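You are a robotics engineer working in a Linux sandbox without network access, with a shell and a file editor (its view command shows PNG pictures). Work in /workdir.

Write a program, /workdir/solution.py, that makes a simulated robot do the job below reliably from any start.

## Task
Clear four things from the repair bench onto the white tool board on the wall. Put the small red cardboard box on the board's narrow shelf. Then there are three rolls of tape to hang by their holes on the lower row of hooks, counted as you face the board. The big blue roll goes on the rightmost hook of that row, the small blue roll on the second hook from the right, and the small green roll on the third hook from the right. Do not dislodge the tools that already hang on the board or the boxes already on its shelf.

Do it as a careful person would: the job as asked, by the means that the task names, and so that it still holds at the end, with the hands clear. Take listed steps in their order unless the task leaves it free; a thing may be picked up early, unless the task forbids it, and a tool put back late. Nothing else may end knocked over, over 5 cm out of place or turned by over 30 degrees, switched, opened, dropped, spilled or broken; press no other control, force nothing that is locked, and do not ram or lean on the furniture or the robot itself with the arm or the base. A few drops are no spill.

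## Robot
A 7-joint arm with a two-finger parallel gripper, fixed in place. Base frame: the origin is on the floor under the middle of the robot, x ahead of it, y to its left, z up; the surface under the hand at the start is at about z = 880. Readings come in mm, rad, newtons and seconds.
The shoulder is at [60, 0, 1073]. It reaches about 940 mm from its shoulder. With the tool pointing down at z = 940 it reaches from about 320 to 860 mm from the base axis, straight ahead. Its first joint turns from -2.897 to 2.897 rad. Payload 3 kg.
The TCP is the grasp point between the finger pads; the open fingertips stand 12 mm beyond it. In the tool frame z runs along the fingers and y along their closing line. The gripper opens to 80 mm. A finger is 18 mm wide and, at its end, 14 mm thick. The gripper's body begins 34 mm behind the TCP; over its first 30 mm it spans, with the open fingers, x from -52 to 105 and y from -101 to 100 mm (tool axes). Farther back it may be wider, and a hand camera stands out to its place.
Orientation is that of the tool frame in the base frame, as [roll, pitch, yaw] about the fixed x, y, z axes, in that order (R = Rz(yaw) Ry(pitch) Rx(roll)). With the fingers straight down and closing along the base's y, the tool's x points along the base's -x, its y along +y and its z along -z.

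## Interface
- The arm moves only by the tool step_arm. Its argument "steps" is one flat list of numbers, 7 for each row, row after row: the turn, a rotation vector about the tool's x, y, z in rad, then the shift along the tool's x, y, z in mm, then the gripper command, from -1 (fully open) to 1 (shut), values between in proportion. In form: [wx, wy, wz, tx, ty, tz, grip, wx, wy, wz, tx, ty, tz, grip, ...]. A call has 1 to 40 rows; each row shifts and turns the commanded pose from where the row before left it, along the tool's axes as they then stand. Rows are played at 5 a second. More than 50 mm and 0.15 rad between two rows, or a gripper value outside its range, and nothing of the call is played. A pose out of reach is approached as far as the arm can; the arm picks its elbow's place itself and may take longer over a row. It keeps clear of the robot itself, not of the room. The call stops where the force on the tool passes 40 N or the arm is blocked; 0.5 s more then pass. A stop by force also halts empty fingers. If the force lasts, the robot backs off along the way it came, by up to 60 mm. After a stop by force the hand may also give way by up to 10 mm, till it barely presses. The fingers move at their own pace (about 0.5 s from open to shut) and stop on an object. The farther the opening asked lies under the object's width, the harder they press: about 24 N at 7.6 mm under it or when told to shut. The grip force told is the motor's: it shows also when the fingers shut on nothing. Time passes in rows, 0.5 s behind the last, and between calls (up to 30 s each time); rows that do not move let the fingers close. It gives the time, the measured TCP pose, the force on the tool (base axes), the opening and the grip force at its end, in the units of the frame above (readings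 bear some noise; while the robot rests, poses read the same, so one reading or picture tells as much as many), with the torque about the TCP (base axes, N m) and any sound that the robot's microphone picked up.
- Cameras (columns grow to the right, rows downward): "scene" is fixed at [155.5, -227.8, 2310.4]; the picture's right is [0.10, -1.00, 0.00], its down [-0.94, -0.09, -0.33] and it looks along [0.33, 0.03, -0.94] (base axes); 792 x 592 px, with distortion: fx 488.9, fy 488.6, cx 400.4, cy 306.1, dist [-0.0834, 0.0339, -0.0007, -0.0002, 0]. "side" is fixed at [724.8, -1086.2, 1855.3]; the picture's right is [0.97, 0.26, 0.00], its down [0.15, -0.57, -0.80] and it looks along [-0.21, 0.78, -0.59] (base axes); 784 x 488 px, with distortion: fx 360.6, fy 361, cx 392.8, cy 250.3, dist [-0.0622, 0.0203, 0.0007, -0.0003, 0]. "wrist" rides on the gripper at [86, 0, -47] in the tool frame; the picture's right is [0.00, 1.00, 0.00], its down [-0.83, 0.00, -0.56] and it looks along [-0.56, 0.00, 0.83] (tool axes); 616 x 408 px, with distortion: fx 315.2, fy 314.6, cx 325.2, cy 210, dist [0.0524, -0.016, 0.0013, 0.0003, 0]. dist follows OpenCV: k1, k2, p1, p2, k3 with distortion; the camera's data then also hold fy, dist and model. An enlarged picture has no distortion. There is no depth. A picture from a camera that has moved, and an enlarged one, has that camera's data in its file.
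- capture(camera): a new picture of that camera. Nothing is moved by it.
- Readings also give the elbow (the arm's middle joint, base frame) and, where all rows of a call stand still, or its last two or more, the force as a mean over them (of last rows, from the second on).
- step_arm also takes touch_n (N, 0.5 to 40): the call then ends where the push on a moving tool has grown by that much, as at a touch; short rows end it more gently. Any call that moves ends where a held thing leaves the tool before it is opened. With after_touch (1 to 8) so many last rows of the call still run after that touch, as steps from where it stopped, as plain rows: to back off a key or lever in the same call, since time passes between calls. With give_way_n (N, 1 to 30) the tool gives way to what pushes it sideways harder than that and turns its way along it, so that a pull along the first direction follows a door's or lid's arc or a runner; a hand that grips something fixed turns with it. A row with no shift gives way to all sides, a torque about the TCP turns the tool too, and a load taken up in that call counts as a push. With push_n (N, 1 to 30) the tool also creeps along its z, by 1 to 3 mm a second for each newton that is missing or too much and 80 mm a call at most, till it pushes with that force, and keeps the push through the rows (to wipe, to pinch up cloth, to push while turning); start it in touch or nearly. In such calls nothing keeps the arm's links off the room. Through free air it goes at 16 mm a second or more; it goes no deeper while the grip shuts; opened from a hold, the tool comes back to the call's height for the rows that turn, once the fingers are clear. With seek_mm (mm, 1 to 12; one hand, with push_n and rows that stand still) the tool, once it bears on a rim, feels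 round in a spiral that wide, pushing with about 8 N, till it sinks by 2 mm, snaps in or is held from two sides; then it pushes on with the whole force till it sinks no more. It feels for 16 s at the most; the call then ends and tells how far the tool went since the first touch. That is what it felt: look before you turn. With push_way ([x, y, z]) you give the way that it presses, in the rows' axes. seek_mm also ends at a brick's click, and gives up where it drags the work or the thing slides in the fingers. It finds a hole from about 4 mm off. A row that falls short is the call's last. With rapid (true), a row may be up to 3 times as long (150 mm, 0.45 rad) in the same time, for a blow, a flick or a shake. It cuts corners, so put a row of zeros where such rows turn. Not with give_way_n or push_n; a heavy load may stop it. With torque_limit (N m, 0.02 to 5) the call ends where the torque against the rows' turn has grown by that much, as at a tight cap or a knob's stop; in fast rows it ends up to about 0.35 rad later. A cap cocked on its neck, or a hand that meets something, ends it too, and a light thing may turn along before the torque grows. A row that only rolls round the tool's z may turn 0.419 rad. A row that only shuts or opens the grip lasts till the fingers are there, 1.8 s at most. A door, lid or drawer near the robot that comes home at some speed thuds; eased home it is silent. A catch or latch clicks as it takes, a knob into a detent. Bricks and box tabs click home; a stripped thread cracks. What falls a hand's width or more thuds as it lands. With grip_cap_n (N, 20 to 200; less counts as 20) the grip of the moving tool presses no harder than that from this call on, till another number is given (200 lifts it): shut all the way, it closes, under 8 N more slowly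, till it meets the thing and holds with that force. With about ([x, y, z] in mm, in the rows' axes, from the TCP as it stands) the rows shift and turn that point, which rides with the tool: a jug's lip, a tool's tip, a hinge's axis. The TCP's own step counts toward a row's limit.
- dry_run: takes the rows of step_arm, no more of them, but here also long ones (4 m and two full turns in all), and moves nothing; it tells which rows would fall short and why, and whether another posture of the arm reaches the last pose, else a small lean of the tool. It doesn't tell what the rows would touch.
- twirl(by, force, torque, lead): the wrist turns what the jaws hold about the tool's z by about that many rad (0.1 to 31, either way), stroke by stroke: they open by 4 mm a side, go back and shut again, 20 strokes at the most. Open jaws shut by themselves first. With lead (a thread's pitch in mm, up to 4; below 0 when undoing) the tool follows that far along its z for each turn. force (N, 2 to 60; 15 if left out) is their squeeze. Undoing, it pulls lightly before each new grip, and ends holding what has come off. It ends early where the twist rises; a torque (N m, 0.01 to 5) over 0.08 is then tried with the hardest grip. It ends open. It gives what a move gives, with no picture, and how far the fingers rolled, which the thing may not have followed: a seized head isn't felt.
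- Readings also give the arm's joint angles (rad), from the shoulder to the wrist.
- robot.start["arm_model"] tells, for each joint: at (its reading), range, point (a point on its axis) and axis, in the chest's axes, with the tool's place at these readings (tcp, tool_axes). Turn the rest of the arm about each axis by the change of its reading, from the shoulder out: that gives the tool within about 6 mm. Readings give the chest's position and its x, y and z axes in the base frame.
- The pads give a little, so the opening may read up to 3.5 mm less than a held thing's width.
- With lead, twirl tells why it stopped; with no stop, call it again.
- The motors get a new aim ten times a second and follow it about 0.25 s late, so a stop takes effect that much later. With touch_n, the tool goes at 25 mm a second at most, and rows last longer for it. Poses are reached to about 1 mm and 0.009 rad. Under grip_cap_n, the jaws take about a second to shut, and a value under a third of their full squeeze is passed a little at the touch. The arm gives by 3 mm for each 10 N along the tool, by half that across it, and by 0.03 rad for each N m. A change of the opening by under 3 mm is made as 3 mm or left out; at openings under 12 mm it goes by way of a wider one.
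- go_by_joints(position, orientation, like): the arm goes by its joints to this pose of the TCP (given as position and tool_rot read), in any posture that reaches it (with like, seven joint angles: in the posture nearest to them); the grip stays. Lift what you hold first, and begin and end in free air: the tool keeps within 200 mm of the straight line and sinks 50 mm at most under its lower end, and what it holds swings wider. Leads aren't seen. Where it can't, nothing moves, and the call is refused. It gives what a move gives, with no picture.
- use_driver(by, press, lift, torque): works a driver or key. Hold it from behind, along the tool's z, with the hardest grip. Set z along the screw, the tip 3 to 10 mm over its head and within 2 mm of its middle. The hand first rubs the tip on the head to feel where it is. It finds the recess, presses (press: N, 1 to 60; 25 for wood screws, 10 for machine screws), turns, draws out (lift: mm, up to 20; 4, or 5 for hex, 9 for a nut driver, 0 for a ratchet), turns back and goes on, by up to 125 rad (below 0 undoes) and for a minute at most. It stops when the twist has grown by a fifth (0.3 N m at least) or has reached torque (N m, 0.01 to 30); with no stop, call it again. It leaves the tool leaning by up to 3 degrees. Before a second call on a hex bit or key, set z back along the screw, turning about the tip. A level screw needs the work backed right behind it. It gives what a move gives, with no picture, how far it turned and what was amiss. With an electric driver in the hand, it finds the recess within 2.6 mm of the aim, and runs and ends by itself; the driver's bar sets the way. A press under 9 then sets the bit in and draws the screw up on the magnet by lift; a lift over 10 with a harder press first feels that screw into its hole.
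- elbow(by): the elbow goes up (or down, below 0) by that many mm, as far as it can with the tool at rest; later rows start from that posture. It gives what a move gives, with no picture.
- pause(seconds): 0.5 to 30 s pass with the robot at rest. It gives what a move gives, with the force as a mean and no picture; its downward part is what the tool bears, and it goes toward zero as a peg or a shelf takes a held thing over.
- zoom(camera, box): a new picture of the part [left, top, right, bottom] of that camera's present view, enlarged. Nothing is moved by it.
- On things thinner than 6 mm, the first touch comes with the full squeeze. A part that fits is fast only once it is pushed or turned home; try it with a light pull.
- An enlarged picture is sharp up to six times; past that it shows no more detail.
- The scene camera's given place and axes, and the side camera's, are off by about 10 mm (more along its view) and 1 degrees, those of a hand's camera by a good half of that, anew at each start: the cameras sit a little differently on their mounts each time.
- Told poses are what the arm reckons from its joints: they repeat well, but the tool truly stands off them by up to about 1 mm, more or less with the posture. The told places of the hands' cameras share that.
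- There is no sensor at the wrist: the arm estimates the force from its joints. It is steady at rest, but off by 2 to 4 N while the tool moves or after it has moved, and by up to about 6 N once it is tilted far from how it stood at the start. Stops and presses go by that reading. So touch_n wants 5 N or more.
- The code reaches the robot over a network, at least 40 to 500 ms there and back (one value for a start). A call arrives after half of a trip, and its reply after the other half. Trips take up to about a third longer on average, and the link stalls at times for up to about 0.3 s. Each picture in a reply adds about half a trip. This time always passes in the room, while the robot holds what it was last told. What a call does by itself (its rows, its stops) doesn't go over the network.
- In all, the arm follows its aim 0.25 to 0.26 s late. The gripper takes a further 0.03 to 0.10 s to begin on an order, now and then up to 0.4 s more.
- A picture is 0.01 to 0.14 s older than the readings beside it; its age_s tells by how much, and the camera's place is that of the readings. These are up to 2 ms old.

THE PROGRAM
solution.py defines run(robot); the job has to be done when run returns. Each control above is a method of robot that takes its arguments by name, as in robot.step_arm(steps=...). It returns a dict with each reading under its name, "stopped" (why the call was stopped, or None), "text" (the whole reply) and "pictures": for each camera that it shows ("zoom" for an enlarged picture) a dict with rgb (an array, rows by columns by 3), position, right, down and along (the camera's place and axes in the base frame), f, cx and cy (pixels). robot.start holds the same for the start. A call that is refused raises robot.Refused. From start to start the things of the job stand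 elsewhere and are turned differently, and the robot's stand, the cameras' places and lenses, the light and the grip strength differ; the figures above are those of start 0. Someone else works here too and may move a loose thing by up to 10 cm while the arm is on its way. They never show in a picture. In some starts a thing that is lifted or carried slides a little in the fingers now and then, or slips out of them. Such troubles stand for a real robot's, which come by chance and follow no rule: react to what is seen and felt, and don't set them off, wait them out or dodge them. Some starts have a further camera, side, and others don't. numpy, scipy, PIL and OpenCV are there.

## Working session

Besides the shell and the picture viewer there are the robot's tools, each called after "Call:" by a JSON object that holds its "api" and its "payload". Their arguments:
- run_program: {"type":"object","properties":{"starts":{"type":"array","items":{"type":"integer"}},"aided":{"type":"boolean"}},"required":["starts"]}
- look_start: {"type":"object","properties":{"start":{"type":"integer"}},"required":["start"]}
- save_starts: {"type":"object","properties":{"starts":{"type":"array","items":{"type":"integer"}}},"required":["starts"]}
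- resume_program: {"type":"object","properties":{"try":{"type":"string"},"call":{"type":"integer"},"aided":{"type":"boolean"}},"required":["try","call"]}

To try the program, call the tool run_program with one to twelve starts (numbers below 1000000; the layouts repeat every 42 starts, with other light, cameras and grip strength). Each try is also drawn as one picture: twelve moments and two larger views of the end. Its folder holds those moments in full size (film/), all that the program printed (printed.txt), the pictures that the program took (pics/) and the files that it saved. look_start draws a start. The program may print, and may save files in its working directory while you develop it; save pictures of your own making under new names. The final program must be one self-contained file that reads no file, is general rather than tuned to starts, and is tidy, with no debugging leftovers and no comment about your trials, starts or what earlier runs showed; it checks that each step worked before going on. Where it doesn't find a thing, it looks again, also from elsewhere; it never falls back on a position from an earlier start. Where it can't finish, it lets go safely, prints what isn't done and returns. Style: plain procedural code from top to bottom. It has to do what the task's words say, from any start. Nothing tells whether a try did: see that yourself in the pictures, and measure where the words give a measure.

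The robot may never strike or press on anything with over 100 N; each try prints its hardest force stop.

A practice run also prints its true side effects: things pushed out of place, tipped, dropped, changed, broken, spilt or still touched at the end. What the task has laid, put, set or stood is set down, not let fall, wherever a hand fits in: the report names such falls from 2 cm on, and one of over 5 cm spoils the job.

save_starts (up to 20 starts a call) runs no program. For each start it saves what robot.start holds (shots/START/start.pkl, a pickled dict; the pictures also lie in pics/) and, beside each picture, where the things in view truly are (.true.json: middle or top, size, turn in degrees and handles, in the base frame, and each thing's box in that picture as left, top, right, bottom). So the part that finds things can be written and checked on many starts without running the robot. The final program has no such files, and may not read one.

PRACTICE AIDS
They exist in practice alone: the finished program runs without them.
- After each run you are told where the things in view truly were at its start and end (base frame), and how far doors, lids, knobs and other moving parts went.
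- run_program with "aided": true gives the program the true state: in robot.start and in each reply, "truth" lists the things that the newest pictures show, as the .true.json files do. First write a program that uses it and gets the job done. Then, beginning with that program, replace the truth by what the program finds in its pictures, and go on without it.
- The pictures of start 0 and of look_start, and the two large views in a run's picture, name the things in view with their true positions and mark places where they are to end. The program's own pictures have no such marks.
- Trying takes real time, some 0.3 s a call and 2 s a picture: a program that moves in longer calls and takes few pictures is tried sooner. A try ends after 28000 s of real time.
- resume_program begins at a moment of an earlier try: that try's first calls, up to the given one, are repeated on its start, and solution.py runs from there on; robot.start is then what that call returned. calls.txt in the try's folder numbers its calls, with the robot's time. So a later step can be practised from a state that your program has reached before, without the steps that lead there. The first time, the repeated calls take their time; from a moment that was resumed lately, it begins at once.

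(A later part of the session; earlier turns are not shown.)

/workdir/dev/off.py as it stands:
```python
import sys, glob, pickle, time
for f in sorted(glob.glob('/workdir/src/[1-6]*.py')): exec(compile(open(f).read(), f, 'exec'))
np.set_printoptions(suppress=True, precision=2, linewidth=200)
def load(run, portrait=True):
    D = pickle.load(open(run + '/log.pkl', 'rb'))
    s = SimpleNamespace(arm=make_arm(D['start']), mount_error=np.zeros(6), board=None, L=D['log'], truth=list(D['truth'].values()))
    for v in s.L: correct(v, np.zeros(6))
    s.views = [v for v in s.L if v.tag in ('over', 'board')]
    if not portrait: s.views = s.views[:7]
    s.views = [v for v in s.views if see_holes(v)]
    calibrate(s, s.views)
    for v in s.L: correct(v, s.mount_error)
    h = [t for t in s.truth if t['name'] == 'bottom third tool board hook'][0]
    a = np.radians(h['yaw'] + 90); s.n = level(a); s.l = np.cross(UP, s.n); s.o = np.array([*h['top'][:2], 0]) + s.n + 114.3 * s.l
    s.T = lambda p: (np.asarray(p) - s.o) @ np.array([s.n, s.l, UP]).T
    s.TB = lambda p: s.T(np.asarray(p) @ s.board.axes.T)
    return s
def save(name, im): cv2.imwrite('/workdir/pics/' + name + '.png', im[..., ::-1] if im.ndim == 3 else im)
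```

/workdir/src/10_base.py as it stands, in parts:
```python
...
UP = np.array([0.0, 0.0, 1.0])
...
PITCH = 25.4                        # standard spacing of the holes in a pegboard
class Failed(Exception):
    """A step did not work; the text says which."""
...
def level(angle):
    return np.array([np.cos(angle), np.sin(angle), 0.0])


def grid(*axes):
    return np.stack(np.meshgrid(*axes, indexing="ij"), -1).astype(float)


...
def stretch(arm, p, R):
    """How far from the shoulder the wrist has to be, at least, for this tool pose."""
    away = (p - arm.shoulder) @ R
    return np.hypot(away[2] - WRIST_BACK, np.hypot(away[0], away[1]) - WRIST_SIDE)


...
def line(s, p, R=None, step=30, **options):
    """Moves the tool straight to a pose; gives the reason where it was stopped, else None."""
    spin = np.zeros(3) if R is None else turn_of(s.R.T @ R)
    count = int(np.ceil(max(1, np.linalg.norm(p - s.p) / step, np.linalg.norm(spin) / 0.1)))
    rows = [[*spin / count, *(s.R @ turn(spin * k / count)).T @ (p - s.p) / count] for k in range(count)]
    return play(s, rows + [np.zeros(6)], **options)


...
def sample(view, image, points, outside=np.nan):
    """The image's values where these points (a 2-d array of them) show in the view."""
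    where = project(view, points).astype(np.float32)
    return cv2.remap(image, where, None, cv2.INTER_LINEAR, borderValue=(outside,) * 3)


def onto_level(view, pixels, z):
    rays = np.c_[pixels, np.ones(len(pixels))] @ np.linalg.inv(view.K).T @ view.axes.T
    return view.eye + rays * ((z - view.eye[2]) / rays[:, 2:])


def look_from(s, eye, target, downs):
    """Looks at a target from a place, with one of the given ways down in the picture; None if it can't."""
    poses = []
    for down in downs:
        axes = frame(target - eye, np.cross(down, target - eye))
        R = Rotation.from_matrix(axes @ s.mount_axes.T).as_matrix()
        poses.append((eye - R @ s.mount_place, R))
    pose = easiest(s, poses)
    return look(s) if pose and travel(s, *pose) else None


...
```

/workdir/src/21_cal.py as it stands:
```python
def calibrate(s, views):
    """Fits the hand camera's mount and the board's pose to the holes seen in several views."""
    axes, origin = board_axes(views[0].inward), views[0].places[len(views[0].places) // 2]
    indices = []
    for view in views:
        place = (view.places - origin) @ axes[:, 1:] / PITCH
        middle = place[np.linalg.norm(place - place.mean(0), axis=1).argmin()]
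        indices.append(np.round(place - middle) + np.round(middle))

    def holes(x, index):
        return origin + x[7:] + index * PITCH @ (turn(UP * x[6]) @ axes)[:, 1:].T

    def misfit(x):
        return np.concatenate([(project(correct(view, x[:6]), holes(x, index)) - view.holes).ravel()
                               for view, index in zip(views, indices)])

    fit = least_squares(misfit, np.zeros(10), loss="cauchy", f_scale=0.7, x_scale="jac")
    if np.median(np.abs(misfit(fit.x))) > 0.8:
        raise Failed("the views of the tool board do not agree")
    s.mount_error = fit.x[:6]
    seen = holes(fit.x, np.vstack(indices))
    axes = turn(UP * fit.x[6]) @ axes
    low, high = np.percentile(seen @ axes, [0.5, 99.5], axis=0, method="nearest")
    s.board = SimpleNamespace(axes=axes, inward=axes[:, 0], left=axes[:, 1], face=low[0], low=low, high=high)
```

View /workdir/pics/t3.png

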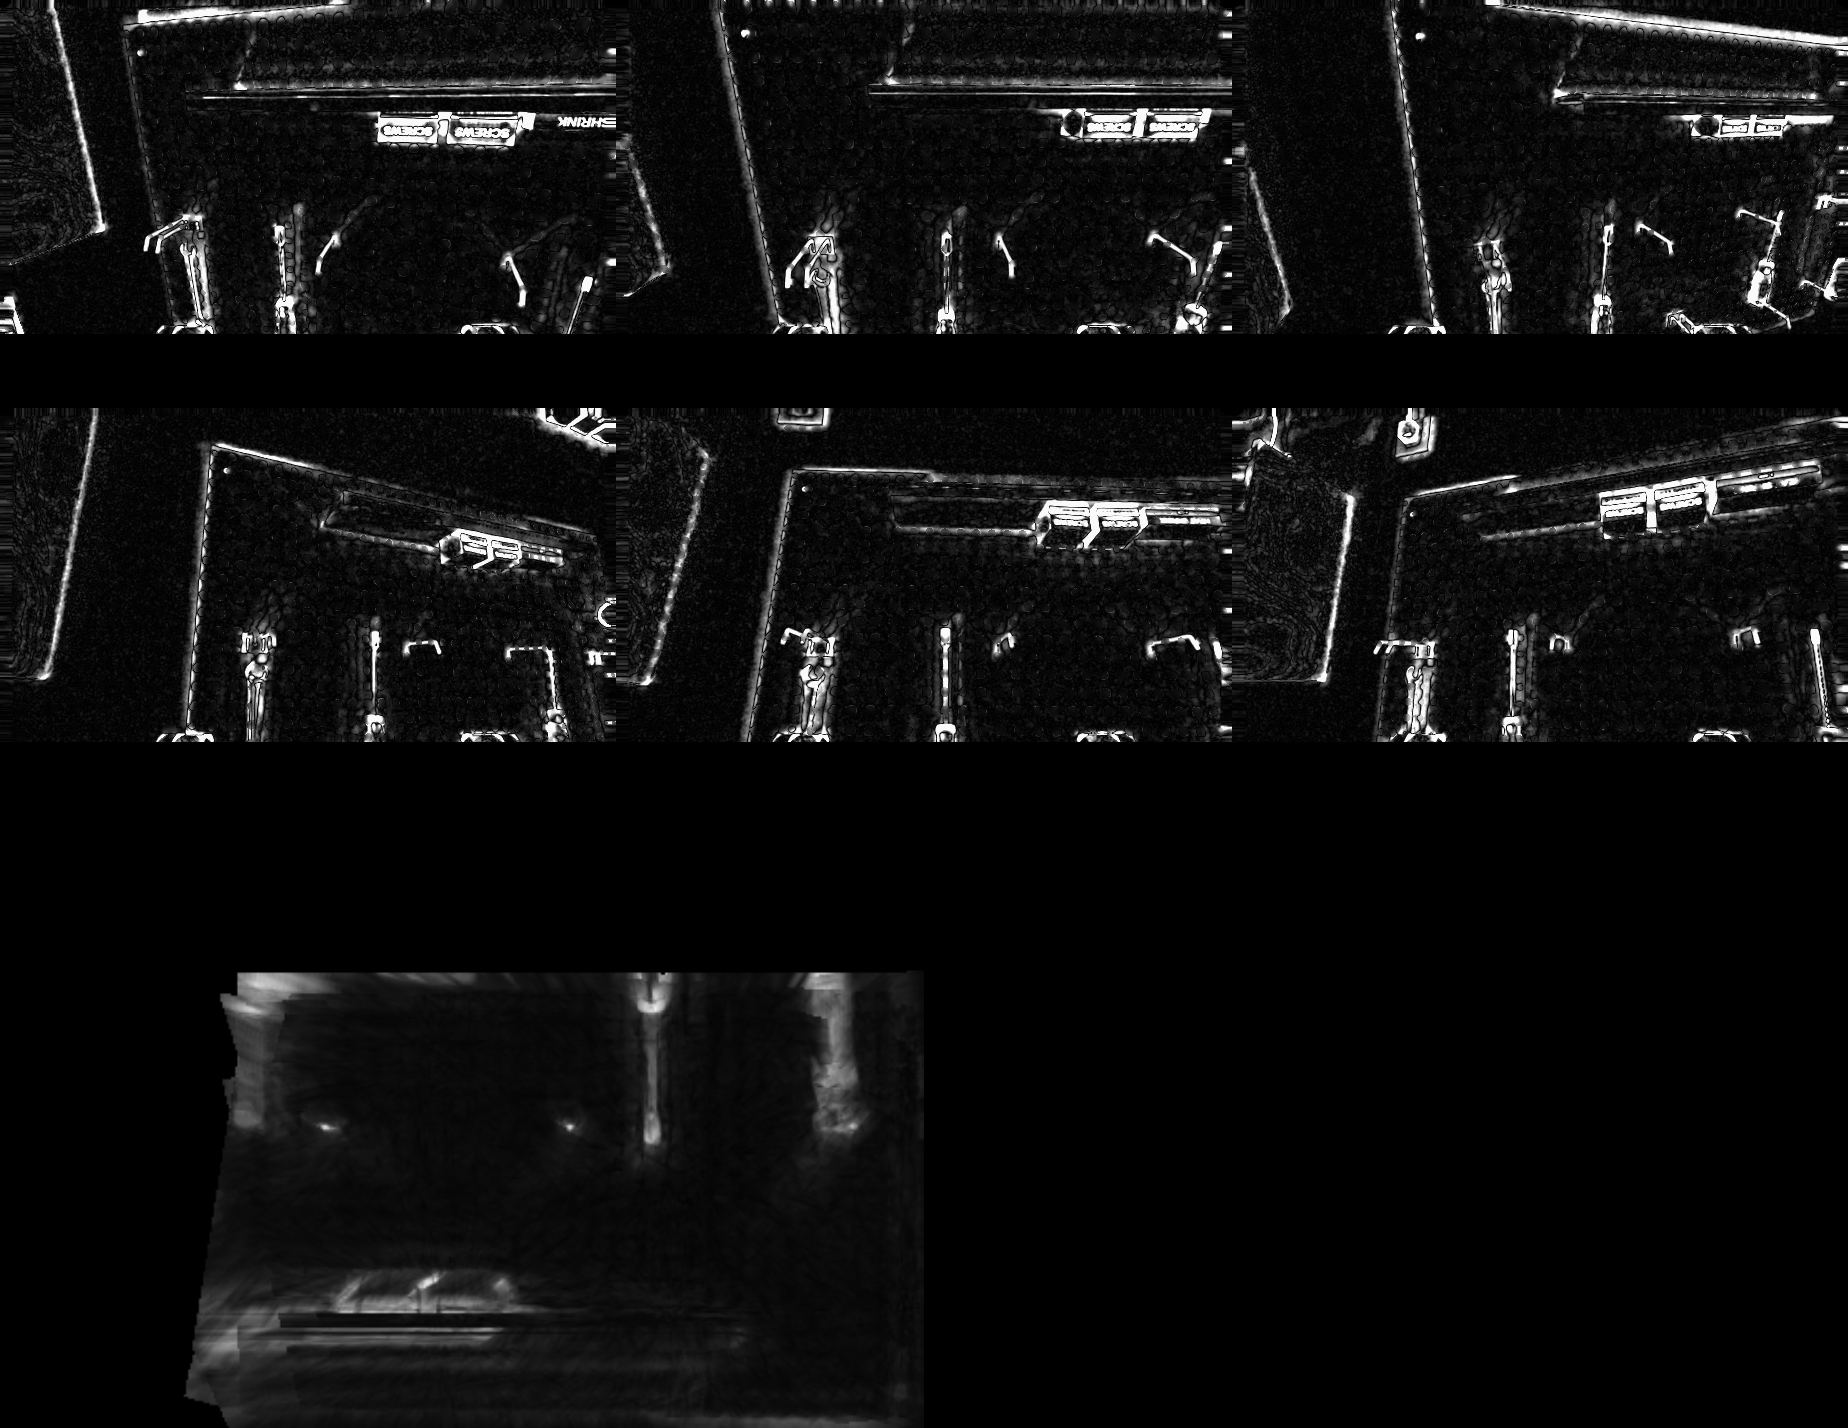

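```bash
cd /workdir; cat > src/22_hooks.py <<'E'

def thin_things(board, view):
    """How much each pixel stands out from the plain board around it; the board's holes don't count."""
    grey = view.rgb.mean(2, dtype=np.float32)
    plain = cv2.medianBlur(grey.astype(np.uint8), 21).astype(np.float32)
    contrast = np.abs(np.log((cv2.GaussianBlur(grey, (0, 0), 0.7) + 8) / (plain + 8)))
    eye, rays = view.eye @ board.axes, pixel_rays(view, pixel_grid(view)) @ board.axes
    met = eye + rays * ((board.face - eye[0]) / rays[..., :1])
    from_hole = ((met - board.low)[..., 1:] + PITCH / 2) % PITCH - PITCH / 2
    solid = (np.linalg.norm(from_hole, axis=2) > 6.5).astype(np.float32)
    filled = cv2.GaussianBlur(contrast * solid, (0, 0), 2.5) / (cv2.GaussianBlur(solid, (0, 0), 2.5) + 1e-3)
    return in_clear(np.minimum(np.where(solid > 0, contrast, np.minimum(filled, contrast)), 0.25))


def agreed(board, views, images, outs, lefts, heights):
    """On a grid before the board: the value that nearly all views which see a point reach there."""
    layers = []
    for out in outs:
        points = grid([board.face - out], lefts, heights)[0] @ board.axes.T
        values = np.sort([sample(view, image, points) for view, image in zip(views, images)], axis=0)
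        layers.append(np.where(np.isnan(values[3]), 0, values[:3].mean(0)))
    return np.array(layers)

E
python - <<'E'
s=open('/workdir/src/10_base.py').read()
a=s.index('def onto_level('); b=s.index('def look_from(')
s=s[:a]+'''def pixel_grid(view):
    return grid(*map(np.arange, view.rgb.shape[:2]))[..., ::-1]


def pixel_rays(view, pixels):
    return np.insert(pixels, 2, 1, axis=-1) @ np.linalg.inv(view.K).T @ view.axes.T


def onto_level(view, pixels, z):
    rays = pixel_rays(view, pixels)
    return view.eye + rays * ((z - view.eye[2]) / rays[..., 2:])


def in_clear(image):
    """The image, blank at its rim and where the open fingers show."""
    image = image.astype(np.float32)
    rows, columns = image.shape[:2]
    image[:10] = image[-10:] = image[:, :16] = image[:, -16:] = np.nan
    image[int(0.78 * rows):, int(0.15 * columns):int(0.42 * columns)] = np.nan
    image[int(0.78 * rows):, int(0.63 * columns):int(0.90 * columns)] = np.nan
    return image


'''+s[b:]
open('/workdir/src/10_base.py','w').write(s)
E
cat > dev/t3.py <<'E'
exec(open('/workdir/dev/off.py').read())
rows=[]
for run in sys.argv[1:]:
    s = load(run); b = s.board; t=time.time()
    E = [thin_things(b, v) for v in s.views]
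    ls, zs = np.arange(b.low[1], b.high[1], 2), np.arange(b.low[2], b.high[2], 2)
    V = agreed(b, s.views, E, np.arange(44, 70, 3), ls, zs); sc=V.mean(0)
    print(run, time.time()-t)
    ims=[cv2.resize(np.clip(sc.T[::-1, ::-1] * 1500, 0, 255), (450, 300))]
    pk = np.argwhere((sc == ndimage.maximum_filter(sc, 7)) & (sc > 0.04))
    for i, j in sorted(pk, key=lambda k: -sc[tuple(k)]):
        if zs[j]>1370: print(s.TB([b.face, ls[i], zs[j]]), round(sc[i, j], 3))
    l0=s.o@b.left
    for hl in (114.3,-114.3,-357,-379.5):
        P=agreed(b, s.views, E, np.arange(0, 110, 1), l0+hl+np.arange(-1,2), np.arange(1470,1545.)).mean(1)
        ims.append(cv2.resize(np.clip(P.T[::-1]*1200,0,255),(330,300),interpolation=0))
    rows.append(np.hstack(ims))
save('t3', np.vstack(rows).astype(np.uint8))
E
python dev/t3.py runs/012_* 2>&1 | grep -v Warn
```

```text
runs/012_start0 0.605048418045044
[  48.97  -23.02 1702.97] 0.196
[  48.97   -1.02 1702.97] 0.186
[  49.12 -379.02 1500.97] 0.17
[  48.92  112.98 1500.97] 0.141
[  49.01 -115.02 1500.97] 0.126
[  48.97   -3.02 1686.97] 0.122
[  49.04 -185.02 1618.97] 0.109
[  49.1  -339.02 1618.97] 0.095
[  49.1  -329.02 1622.97] 0.095
[  49.09 -327.02 1602.97] 0.094
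[  49.04 -185.02 1630.97] 0.088
[  49.1  -345.02 1552.97] 0.082
[  49.05 -207.02 1650.97] 0.081
[  49.1  -339.02 1596.97] 0.08
[  49.1  -347.02 1544.97] 0.079
[  49.09 -315.02 1602.97] 0.079
[  49.03 -167.02 1656.97] 0.073
[  49.1  -337.02 1574.97] 0.072
[  49.05 -205.02 1634.97] 0.071
[  49.1  -345.02 1502.97] 0.069
[  49.03 -167.02 1676.97] 0.066
[  49.1  -337.02 1508.97] 0.065
[  49.05 -203.02 1620.97] 0.061
[  49.1  -343.02 1532.97] 0.058
[  49.09 -319.02 1574.97] 0.05
[  49.03 -175.02 1488.97] 0.046
[  49.03 -165.02 1632.97] 0.042
runs/012_start57 0.6292426586151123
[  49.3  -191.38 1702.59] 0.214
[  49.21  112.62 1500.59] 0.181
[  49.28 -115.38 1500.59] 0.154
[  49.19  172.62 1688.59] 0.125
[  49.36 -377.38 1500.59] 0.125
[  49.2   144.62 1674.59] 0.122
[  49.3  -189.38 1732.59] 0.087
[  49.2   150.62 1632.59] 0.079
[  49.3  -183.38 1624.59] 0.073
[  49.19  168.62 1624.59] 0.07
[  49.2   130.62 1632.59] 0.068
[  49.3  -181.38 1672.59] 0.067
[  49.19  178.62 1630.59] 0.065
[  49.2   132.62 1610.59] 0.065
[  49.19  158.62 1610.59] 0.065
[  49.3  -195.38 1622.59] 0.064
[  49.19  170.62 1610.59] 0.063
[  49.31 -205.38 1664.59] 0.062
[  49.3  -183.38 1614.59] 0.062
[  49.36 -361.38 1498.59] 0.059
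[  49.21  118.62 1612.59] 0.059
[  49.2   146.62 1644.59] 0.058
[  49.2   134.62 1620.59] 0.055
[  49.3  -181.38 1654.59] 0.054
[  49.36 -367.38 1512.59] 0.052
[  49.31 -205.38 1648.59] 0.048
[  49.31 -205.38 1626.59] 0.047
[  49.35 -353.38 1542.59] 0.046
[  49.36 -359.38 1624.59] 0.046
[  49.3  -195.38 1666.59] 0.044
[  49.35 -357.38 1552.59] 0.042
[  49.35 -347.38 1646.59] 0.041
[  49.3  -193.38 1496.59] 0.041
runs/012_start60 0.6189441680908203
[  48.66 -190.35 1704.47] 0.214
[  48.2   115.65 1500.47] 0.19
[  48.94 -378.35 1500.47] 0.178
[  48.55 -114.35 1500.47] 0.152
[  48.16  145.65 1606.47] 0.106
[  48.12  171.65 1622.47] 0.1
[  48.15  149.65 1620.47] 0.095
[  48.12  175.65 1632.47] 0.093
[  48.15  155.65 1630.47] 0.091
[  48.14  157.65 1610.47] 0.081
[  48.14  157.65 1642.47] 0.081
[  48.18  133.65 1610.47] 0.08
[  48.68 -202.35 1664.47] 0.069
[  48.64 -180.35 1610.47] 0.068
[  48.89 -344.35 1598.47] 0.067
[  48.67 -200.35 1674.47] 0.065
[  48.9  -352.35 1552.47] 0.065
[  48.67 -198.35 1614.47] 0.065
[  48.66 -190.35 1608.47] 0.062
[  48.9  -352.35 1542.47] 0.06
[  48.9  -356.35 1608.47] 0.059
[  48.9  -356.35 1502.47] 0.057
[  48.67 -200.35 1646.47] 0.056
[  48.88 -340.35 1638.47] 0.046
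[  48.1   187.65 1654.47] 0.045
[  48.9  -356.35 1516.47] 0.045
[  48.88 -340.35 1626.47] 0.045
[  48.66 -192.35 1652.47] 0.044
[  48.12  169.65 1686.47] 0.044
[  48.66 -192.35 1670.47] 0.044
[  48.64 -178.35 1658.47] 0.043
[  48.11  181.65 1698.47] 0.042
[  48.66 -190.35 1494.47] 0.042
[  48.91 -358.35 1488.47] 0.042
[  48.9  -352.35 1572.47] 0.041
runs/012_start7 0.581834077835083
[  49.51 -190.25 1702.35] 0.223
[  49.2   115.75 1500.35] 0.141
[  49.44 -114.25 1500.35] 0.14
[  49.15  161.75 1682.35] 0.113
[  49.69 -362.25 1688.35] 0.11
[  49.7  -366.25 1702.35] 0.109
[  49.71 -378.25 1500.35] 0.102
[  49.51 -188.25 1720.35] 0.086
[  49.17  141.75 1610.35] 0.085
[  49.19  125.75 1636.35] 0.084
[  49.16  149.75 1632.35] 0.084
[  49.15  161.75 1614.35] 0.077
[  49.69 -364.25 1670.35] 0.075
[  49.68 -346.25 1656.35] 0.074
[  49.7  -366.25 1500.35] 0.072
[  49.51 -186.25 1666.35] 0.069
[  49.15  161.75 1628.35] 0.068
[  49.15  163.75 1638.35] 0.067
[  49.52 -196.25 1608.35] 0.067
[  49.16  147.75 1664.35] 0.064
[  49.14  175.75 1620.35] 0.063
[  49.51 -186.25 1626.35] 0.061
[  49.17  139.75 1672.35] 0.059
[  49.68 -350.25 1512.35] 0.056
[  49.14  169.75 1598.35] 0.055
[  49.68 -348.25 1542.35] 0.055
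[  49.7  -370.25 1522.35] 0.054
[  49.52 -196.25 1622.35] 0.052
[  49.68 -348.25 1522.35] 0.052
[  49.67 -344.25 1534.35] 0.051
[  49.51 -184.25 1640.35] 0.05
[  49.69 -362.25 1648.35] 0.049
[  49.69 -356.25 1546.35] 0.046
[  49.2   113.75 1614.35] 0.046
[  49.17  143.75 1588.35] 0.045
[  49.52 -196.25 1662.35] 0.042
[  49.69 -360.25 1624.35] 0.042
[  49.52 -194.25 1494.35] 0.04
```

View /workdir/pics/t3.png

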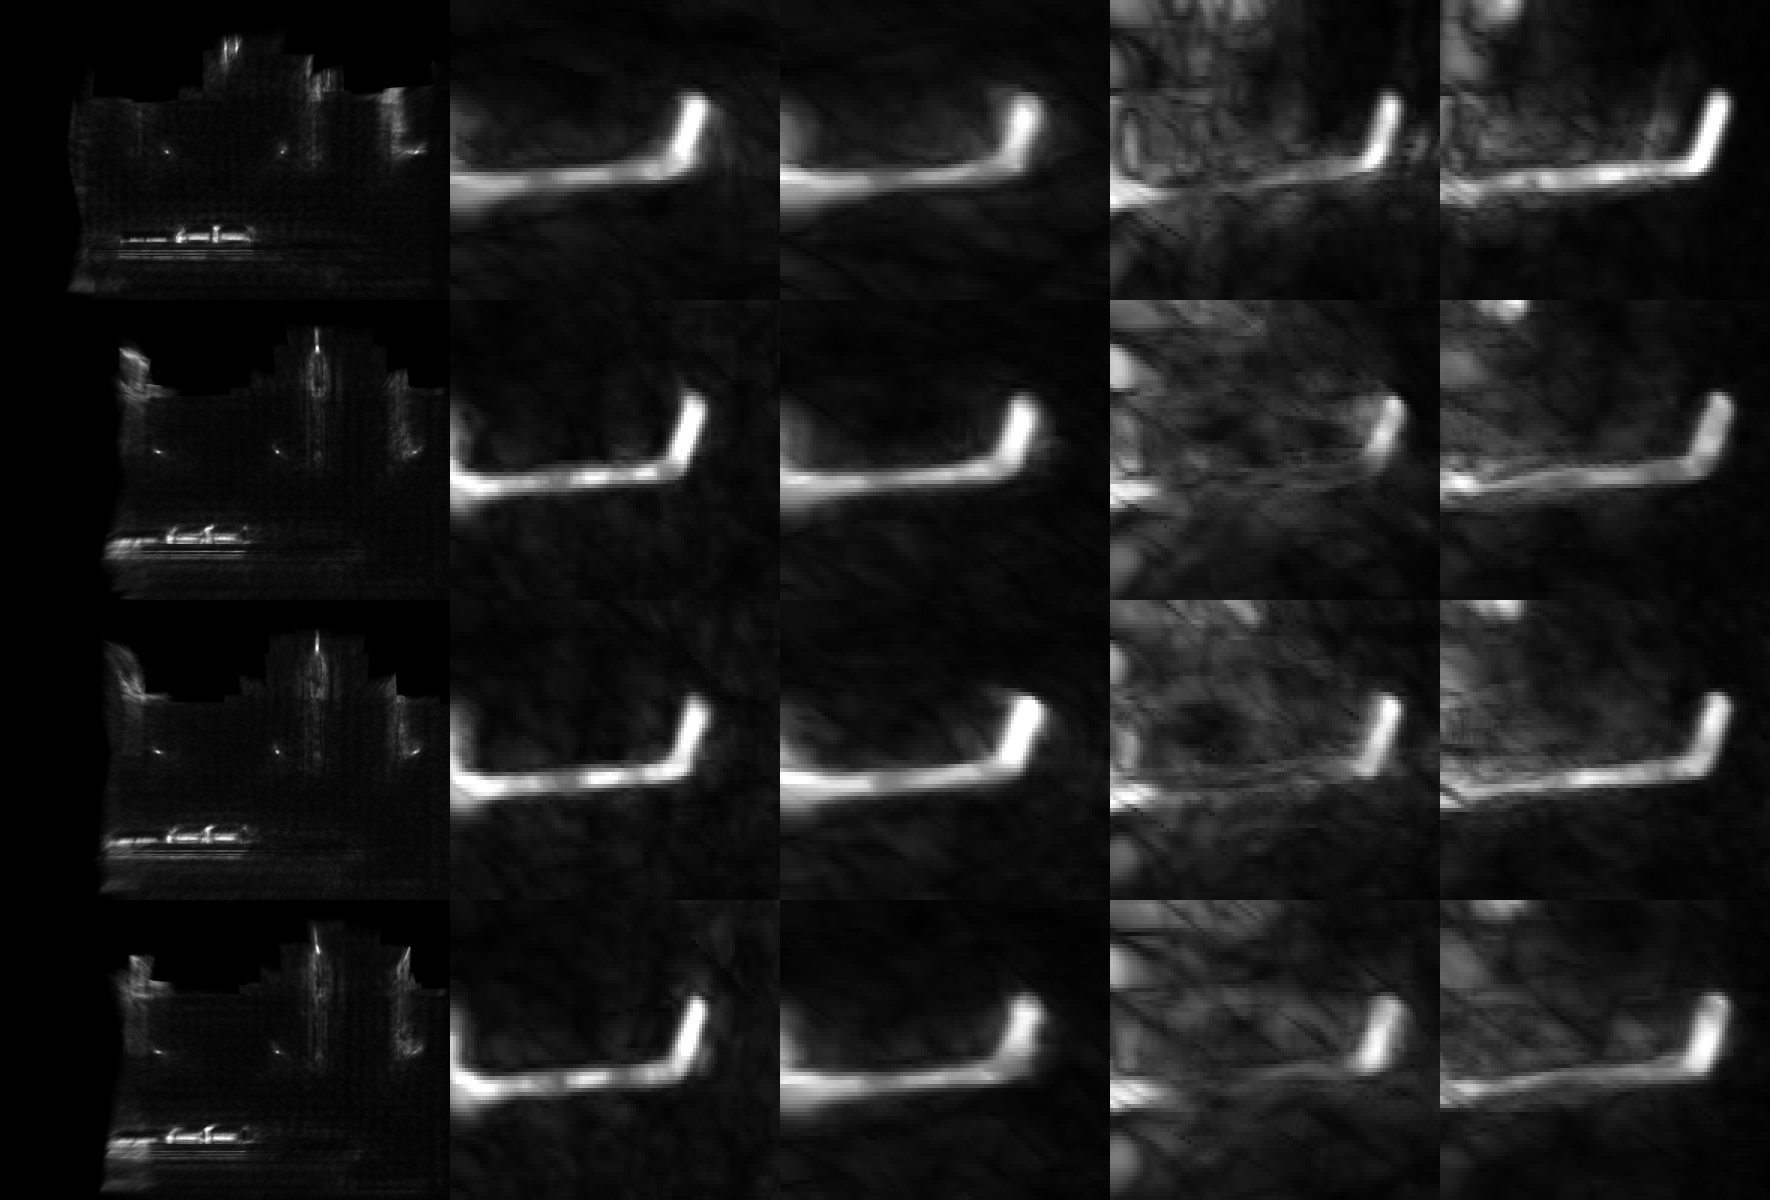

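```bash
cd /workdir; cat > dev/t4.py <<'E'
exec(open('/workdir/dev/off.py').read())
import warnings; warnings.simplefilter('ignore')
rows=[]
for run in sys.argv[1:]:
    s = load(run); b = s.board; t=time.time(); l0=s.o@b.left
    outs, zs = np.arange(0,130,1.), np.arange(1270,1380,1.)
    ims=[]
    for la,lb in ((-250,-70),(-40,200),(-250,250)):
        ls=l0+np.arange(la,lb,6.)
        per=[]
        for v in s.views:
            im=in_clear(np.log(v.rgb+8.))
            pts=grid(b.face-outs,ls,zs)@b.axes.T
            c=sample(v,im,pts.reshape(-1,len(zs),3)).reshape(len(outs),len(ls),len(zs),3)
            g=np.gradient(c,axis=2)
            per.append(np.linalg.norm(np.nanmedian(g,1),axis=2))
        per=np.sort(per,0); sc=per[:4].mean(0)
        ims.append(cv2.resize(np.clip(sc.T[::-1]/sc.max()*255,0,255),(390,330),interpolation=0))
        i,j=np.unravel_index(sc.argmax(),sc.shape); print(run,la,lb,48.5-outs[i],zs[j],sc.max())
    v=s.views[5]; pts=grid([b.face-95],l0+np.arange(300,-330,-1.),np.arange(1460,1130,-1.))[0].transpose(1,0,2)@b.axes.T
    ims=[np.dstack([i]*3) for i in ims]+[np.nan_to_num(sample(v,v.rgb.astype(np.float32),pts))]
    rows.append(np.hstack(ims))
save('t3', np.vstack(rows).astype(np.uint8))
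E
python dev/t4.py runs/012_* 2>&1 | grep -v Warn
```

```text
runs/012_start0 -250 -70 -48.5 1300.0 0.15264396
runs/012_start0 -40 200 -47.5 1299.0 0.19514772
runs/012_start0 -250 250 -48.5 1300.0 0.18867514
runs/012_start57 -250 -70 -49.5 1300.0 0.26435867
runs/012_start57 -40 200 -24.5 1328.0 0.27751082
runs/012_start57 -250 250 -49.5 1300.0 0.2587028
runs/012_start60 -250 -70 -49.5 1300.0 0.2965787
runs/012_start60 -40 200 -49.5 1300.0 0.2961997
runs/012_start60 -250 250 -49.5 1300.0 0.30664232
runs/012_start7 -250 -70 -49.5 1300.0 0.22256413
runs/012_start7 -40 200 -22.5 1328.0 0.2291325
runs/012_start7 -250 250 -49.5 1300.0 0.2002266
```

View /workdir/pics/t3.png

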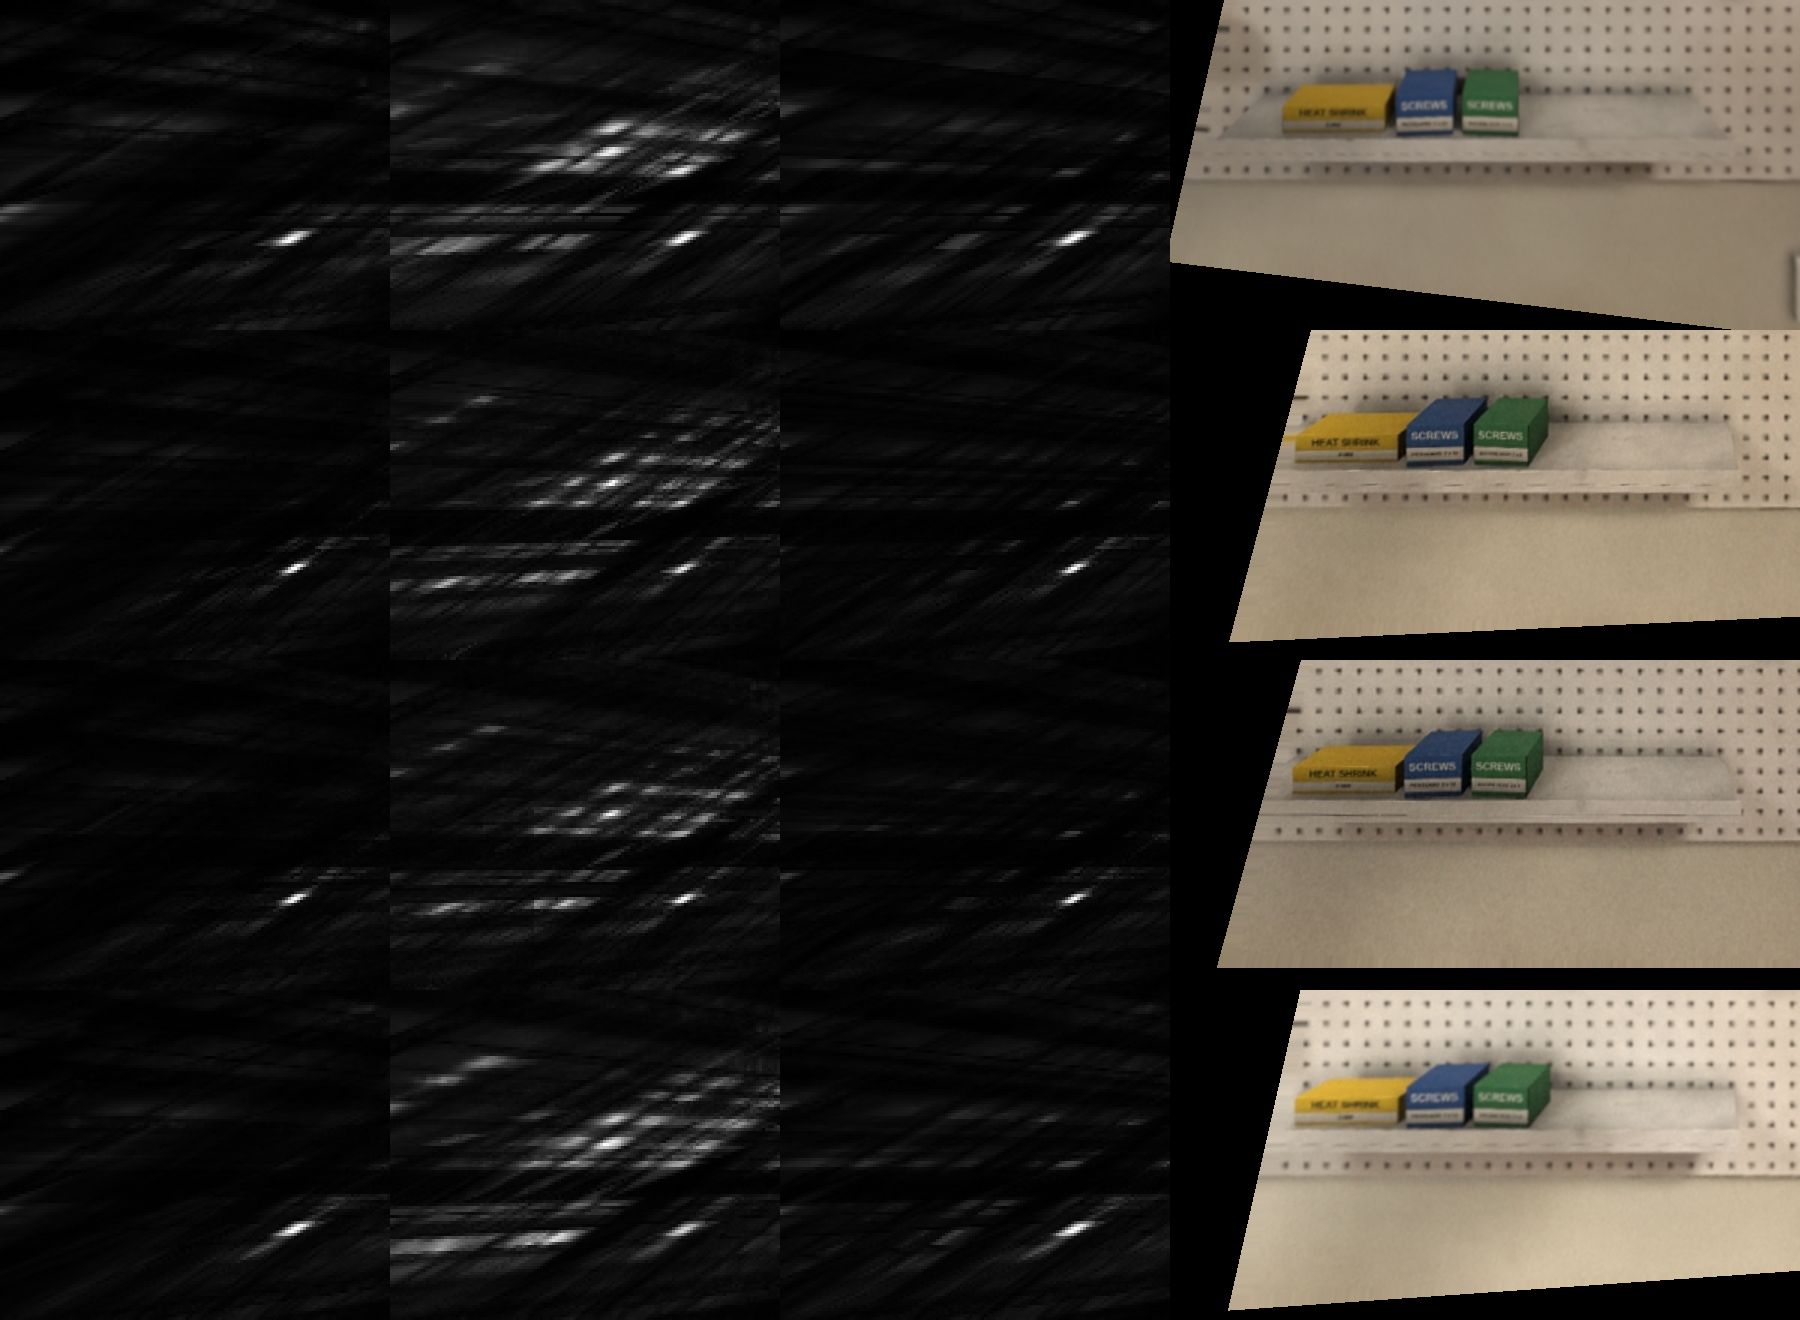

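```bash
cd /workdir; cat > src/22_hooks.py.new <<'E'

def thin_things(board, view):
    """How much each pixel stands out from the plain board around it; the board's holes don't count."""
    grey = view.rgb.mean(2, dtype=np.float32)
    plain = cv2.medianBlur(grey.astype(np.uint8), 21).astype(np.float32)
    contrast = np.abs(np.log((cv2.GaussianBlur(grey, (0, 0), 0.7) + 8) / (plain + 8)))
    eye, rays = view.eye @ board.axes, pixel_rays(view, pixel_grid(view)) @ board.axes
    met = eye + rays * ((board.face - eye[0]) / rays[..., :1])
    from_hole = ((met - board.low)[..., 1:] + PITCH / 2) % PITCH - PITCH / 2
    solid = (np.linalg.norm(from_hole, axis=2) > 6.5).astype(np.float32)
    filled = cv2.GaussianBlur(contrast * solid, (0, 0), 2.5) / (cv2.GaussianBlur(solid, (0, 0), 2.5) + 1e-3)
    return in_clear(np.minimum(np.where(solid > 0, contrast, np.minimum(filled, contrast)), 0.25))


def on_board(board, out, left, height):
    """The place that stands so far out from the board's face, so far to the left and so high."""
    return board.axes @ [board.face - out, left, height]


def slab(board, view, image, outs, lefts, heights):
    """The image's values on a grid of places before the board."""
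    return np.array([sample(view, image, grid([board.face - out], lefts, heights)[0] @ board.axes.T) for out in outs])


def agreed(values):
    """Of values from several views, the level that nearly all of them reach; 0 where too few see it."""
    values = np.sort(values, axis=0)
    return np.where(np.isnan(values[3]), 0, values[:3].mean(0))


def find_shelf(board, views):
    """The shelf's depth, the height of its underside and its longest free stretch."""
    outs, heights = np.arange(50.0, 150), np.arange(board.low[2], board.high[2])
    quarter = (board.high[1] - board.low[1]) / 4
    lefts = np.linspace(board.low[1] + quarter, board.high[1] - quarter, 41)
    rises = []
    for view in views:
        rise = np.gradient(slab(board, view, in_clear(np.log(view.rgb.mean(2) + 8)), outs, lefts, heights), axis=2)
        rises.append(np.where(np.isnan(rise).mean(1) > 0.5, np.nan, np.median(np.nan_to_num(rise), axis=1)))
    edge = agreed(rises)
    i, k = np.unravel_index(edge.argmax(), edge.shape)
    if edge[i, k] < 0.02:
        raise Failed("the board's shelf was not found")
    depth, underside = outs[i], heights[k]

    # The shelf is where no line of sight to a hole passes through its level.
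    through = []
    for view in views:
        met = onto_level(view, view.holes, underside + 5) @ board.axes
        through += list(met[np.abs(board.face - met[:, 0] - depth / 2) < depth / 2 - 8, 1])
    through = np.sort(through)
    gap = np.diff(through).argmax()
    lefts = np.arange(through[gap] + 8, through[gap + 1] - 8, 2)
    colourful = [np.ptp(np.log(view.rgb / board.white + 0.05), axis=2) for view in views]
    taken = agreed([slab(board, view, in_clear(image), np.arange(15, depth - 10, 4), lefts, underside + np.arange(26, 40, 3))
                    for view, image in zip(views, colourful)]).max((0, 2)) > 0.35
    stretches, count = ndimage.label(~taken)
    if count == 0:
        raise Failed("the shelf has no free place")
    free = lefts[stretches == np.bincount(stretches)[1:].argmax() + 1]
    return SimpleNamespace(depth=depth, underside=underside, free=(free[0], free[-1]))


def find_hooks(board, views, above):
    """The hooks of the lowest row, from the right. They are told by their upturned tips."""
    images = [thin_things(board, view) for view in views]

    def wire(outs, lefts, heights):
        return agreed([slab(board, view, image, outs, lefts, heights) for view, image in zip(views, images)])

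    axes = np.arange(60.0, 120, 2), np.arange(board.low[1], board.high[1], 2), np.arange(above, board.high[2], 2)
    upright = ndimage.uniform_filter1d(wire(*axes), 6, axis=2)
    upright -= ndimage.uniform_filter(upright, 11)
    prongs = []
    for peak in np.argwhere((upright == ndimage.maximum_filter(upright, (11, 9, 11))) & (upright > 0.075)):
        near = [axis[k] + np.arange(-reach, reach + 1) for axis, k, reach in zip(axes, peak, (14, 7, 22))]
        fine = wire(*near)
        parts = ndimage.label(fine > 0.55 * fine[13:16, 6:9, 20:25].max())[0]
        points = grid(*near)[(parts == parts[14, 7, 22]) & (parts > 0)]
        if len(points) and np.ptp(points[:, 2]) < 35:
            top = points[:, 2].max()
            out = points[points[:, 2] > top - 6, 0].mean()
            prongs.append([out, points[:, 1].mean(), top])
    prongs = np.array(sorted(prongs, key=lambda prong: prong[1])).reshape(-1, 3)
    for height in np.sort(prongs[:, 2]):
        row = prongs[np.abs(prongs[:, 2] - height) < 5]
        groups = np.split(row, np.flatnonzero(np.diff(row[:, 1]) > 40) + 1)
        if len(groups) >= 3:
            break
    else:
        raise Failed("the lower row of hooks was not found")
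    hooks = []
    for group in groups:
        out, left, top = group.mean(0)
        heights = top - np.arange(8, 36, 0.5)
        shaft = wire(np.arange(out - 45, out - 15, 2), group[:, 1], heights).mean((0, 1))
        hooks.append(SimpleNamespace(out=out, left=left, top=top, span=np.ptp(group[:, 1]),
                                     shaft=heights[ndimage.uniform_filter1d(shaft, 9).argmax()]))
    return hooks

E
mv src/22_hooks.py.new src/22_hooks.py
python - <<'E'
s=open('/workdir/src/21_cal.py').read()
s=s.replace('''    s.board = SimpleNamespace(axes=axes, inward=axes[:, 0], left=axes[:, 1], face=low[0], low=low, high=high)
''','''    between = seen[::7] + PITCH / 2 * (axes[:, 1] + UP)
    white = np.nanmedian([sample(view, in_clear(view.rgb), between[None])[0] for view in views], axis=(0, 1))
    s.board = SimpleNamespace(axes=axes, inward=axes[:, 0], left=axes[:, 1], face=low[0], low=low, high=high,
                              white=white)
''')
open('/workdir/src/21_cal.py','w').write(s)
E
cat > dev/t5.py <<'E'
exec(open('/workdir/dev/off.py').read())
for run in sys.argv[1:]:
    s = load(run); b = s.board; t=time.time(); l0=s.o@b.left
    sh=find_shelf(b,s.views); t1=time.time()-t
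    H=find_hooks(b,s.views,sh.underside+90)
    print(run[5:], b.white.round(), 'shelf',s.TB([b.face-sh.depth,sh.free[0],sh.underside]),(sh.free[1]-l0).round(), round(t1,1), round(time.time()-t,1))
    print('    ',*[str(np.r_[s.TB([b.face-h.out,h.left,h.top]),h.shaft,h.span].round(1)) for h in H])
E
python dev/t5.py runs/012_*
cat > dev/t6.py <<'E'
exec(open('/workdir/dev/off.py').read())
ims=[]
for run in sys.argv[1:]:
    s = load(run); b = s.board
    row=[]
    for v in [v for v in s.L if v.tag.startswith('close fret')][::3]:
        c=np.log(cv2.GaussianBlur(v.rgb.astype(np.float32),(0,0),0.7)/b.white+0.04); a=c[...,0]-c[...,1]; bb=c[...,2]-c[...,1]
        H=np.histogram2d(bb.ravel(),a.ravel(),bins=300,range=[[-1.2,1.2],[-1,1.4]])[0][::-1]
        H=np.dstack([np.clip(np.log1p(H)*50,0,255)]*3).astype(np.uint8)
        for k in np.arange(-1,1.5,0.5):
            x=int((k+1)/2.4*300); y=int(300-(k+1.2)/2.4*300); col=(0,120,0) if k else (150,0,0); cv2.line(H,(x,0),(x,300),col); cv2.line(H,(0,y),(300,y),col)
        row+= [cv2.resize(v.rgb,(453,300)),H]
    ims.append(np.hstack(row))
save('t3',np.vstack(ims))
E
python dev/t6.py runs/012_*
```

```text
012_start0 [165. 152. 137.] shelf [ -48.93 -269.05 1300.97] -51.0 1.3 3.0
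     [ -42.1 -369.1 1520.  1501.5   22.1] [ -31.5 -114.9 1519.  1500.5    0. ] [ -32.4  114.  1520.  1500.5    0. ]
012_start57 [204. 184. 160.] shelf [ -47.67 -266.97 1299.59] -55.0 1.3 3.1
     [ -41.2 -369.4 1520.1 1500.6   20.6] [ -31.3 -115.  1518.6 1500.6    0. ] [ -31.3  113.8 1519.6 1500.1    0. ]
012_start60 [172. 157. 140.] shelf [ -48.23 -266.72 1299.47] -55.0 1.3 2.9
     [ -43.2 -368.5 1520.5 1501.    22.3] [ -33.  -114.2 1520.5 1500.     0. ] [ -31.   115.1 1520.5 1500.     0. ]
012_start7 [212. 197. 178.] shelf [ -47.41 -267.81 1299.35] -50.0 1.3 3.0
     [ -42.7 -368.2 1519.8 1501.3   20.9] [ -31.7 -114.1 1519.3 1499.8    0. ] [ -30.8  115.  1520.3 1499.8    0. ]
```

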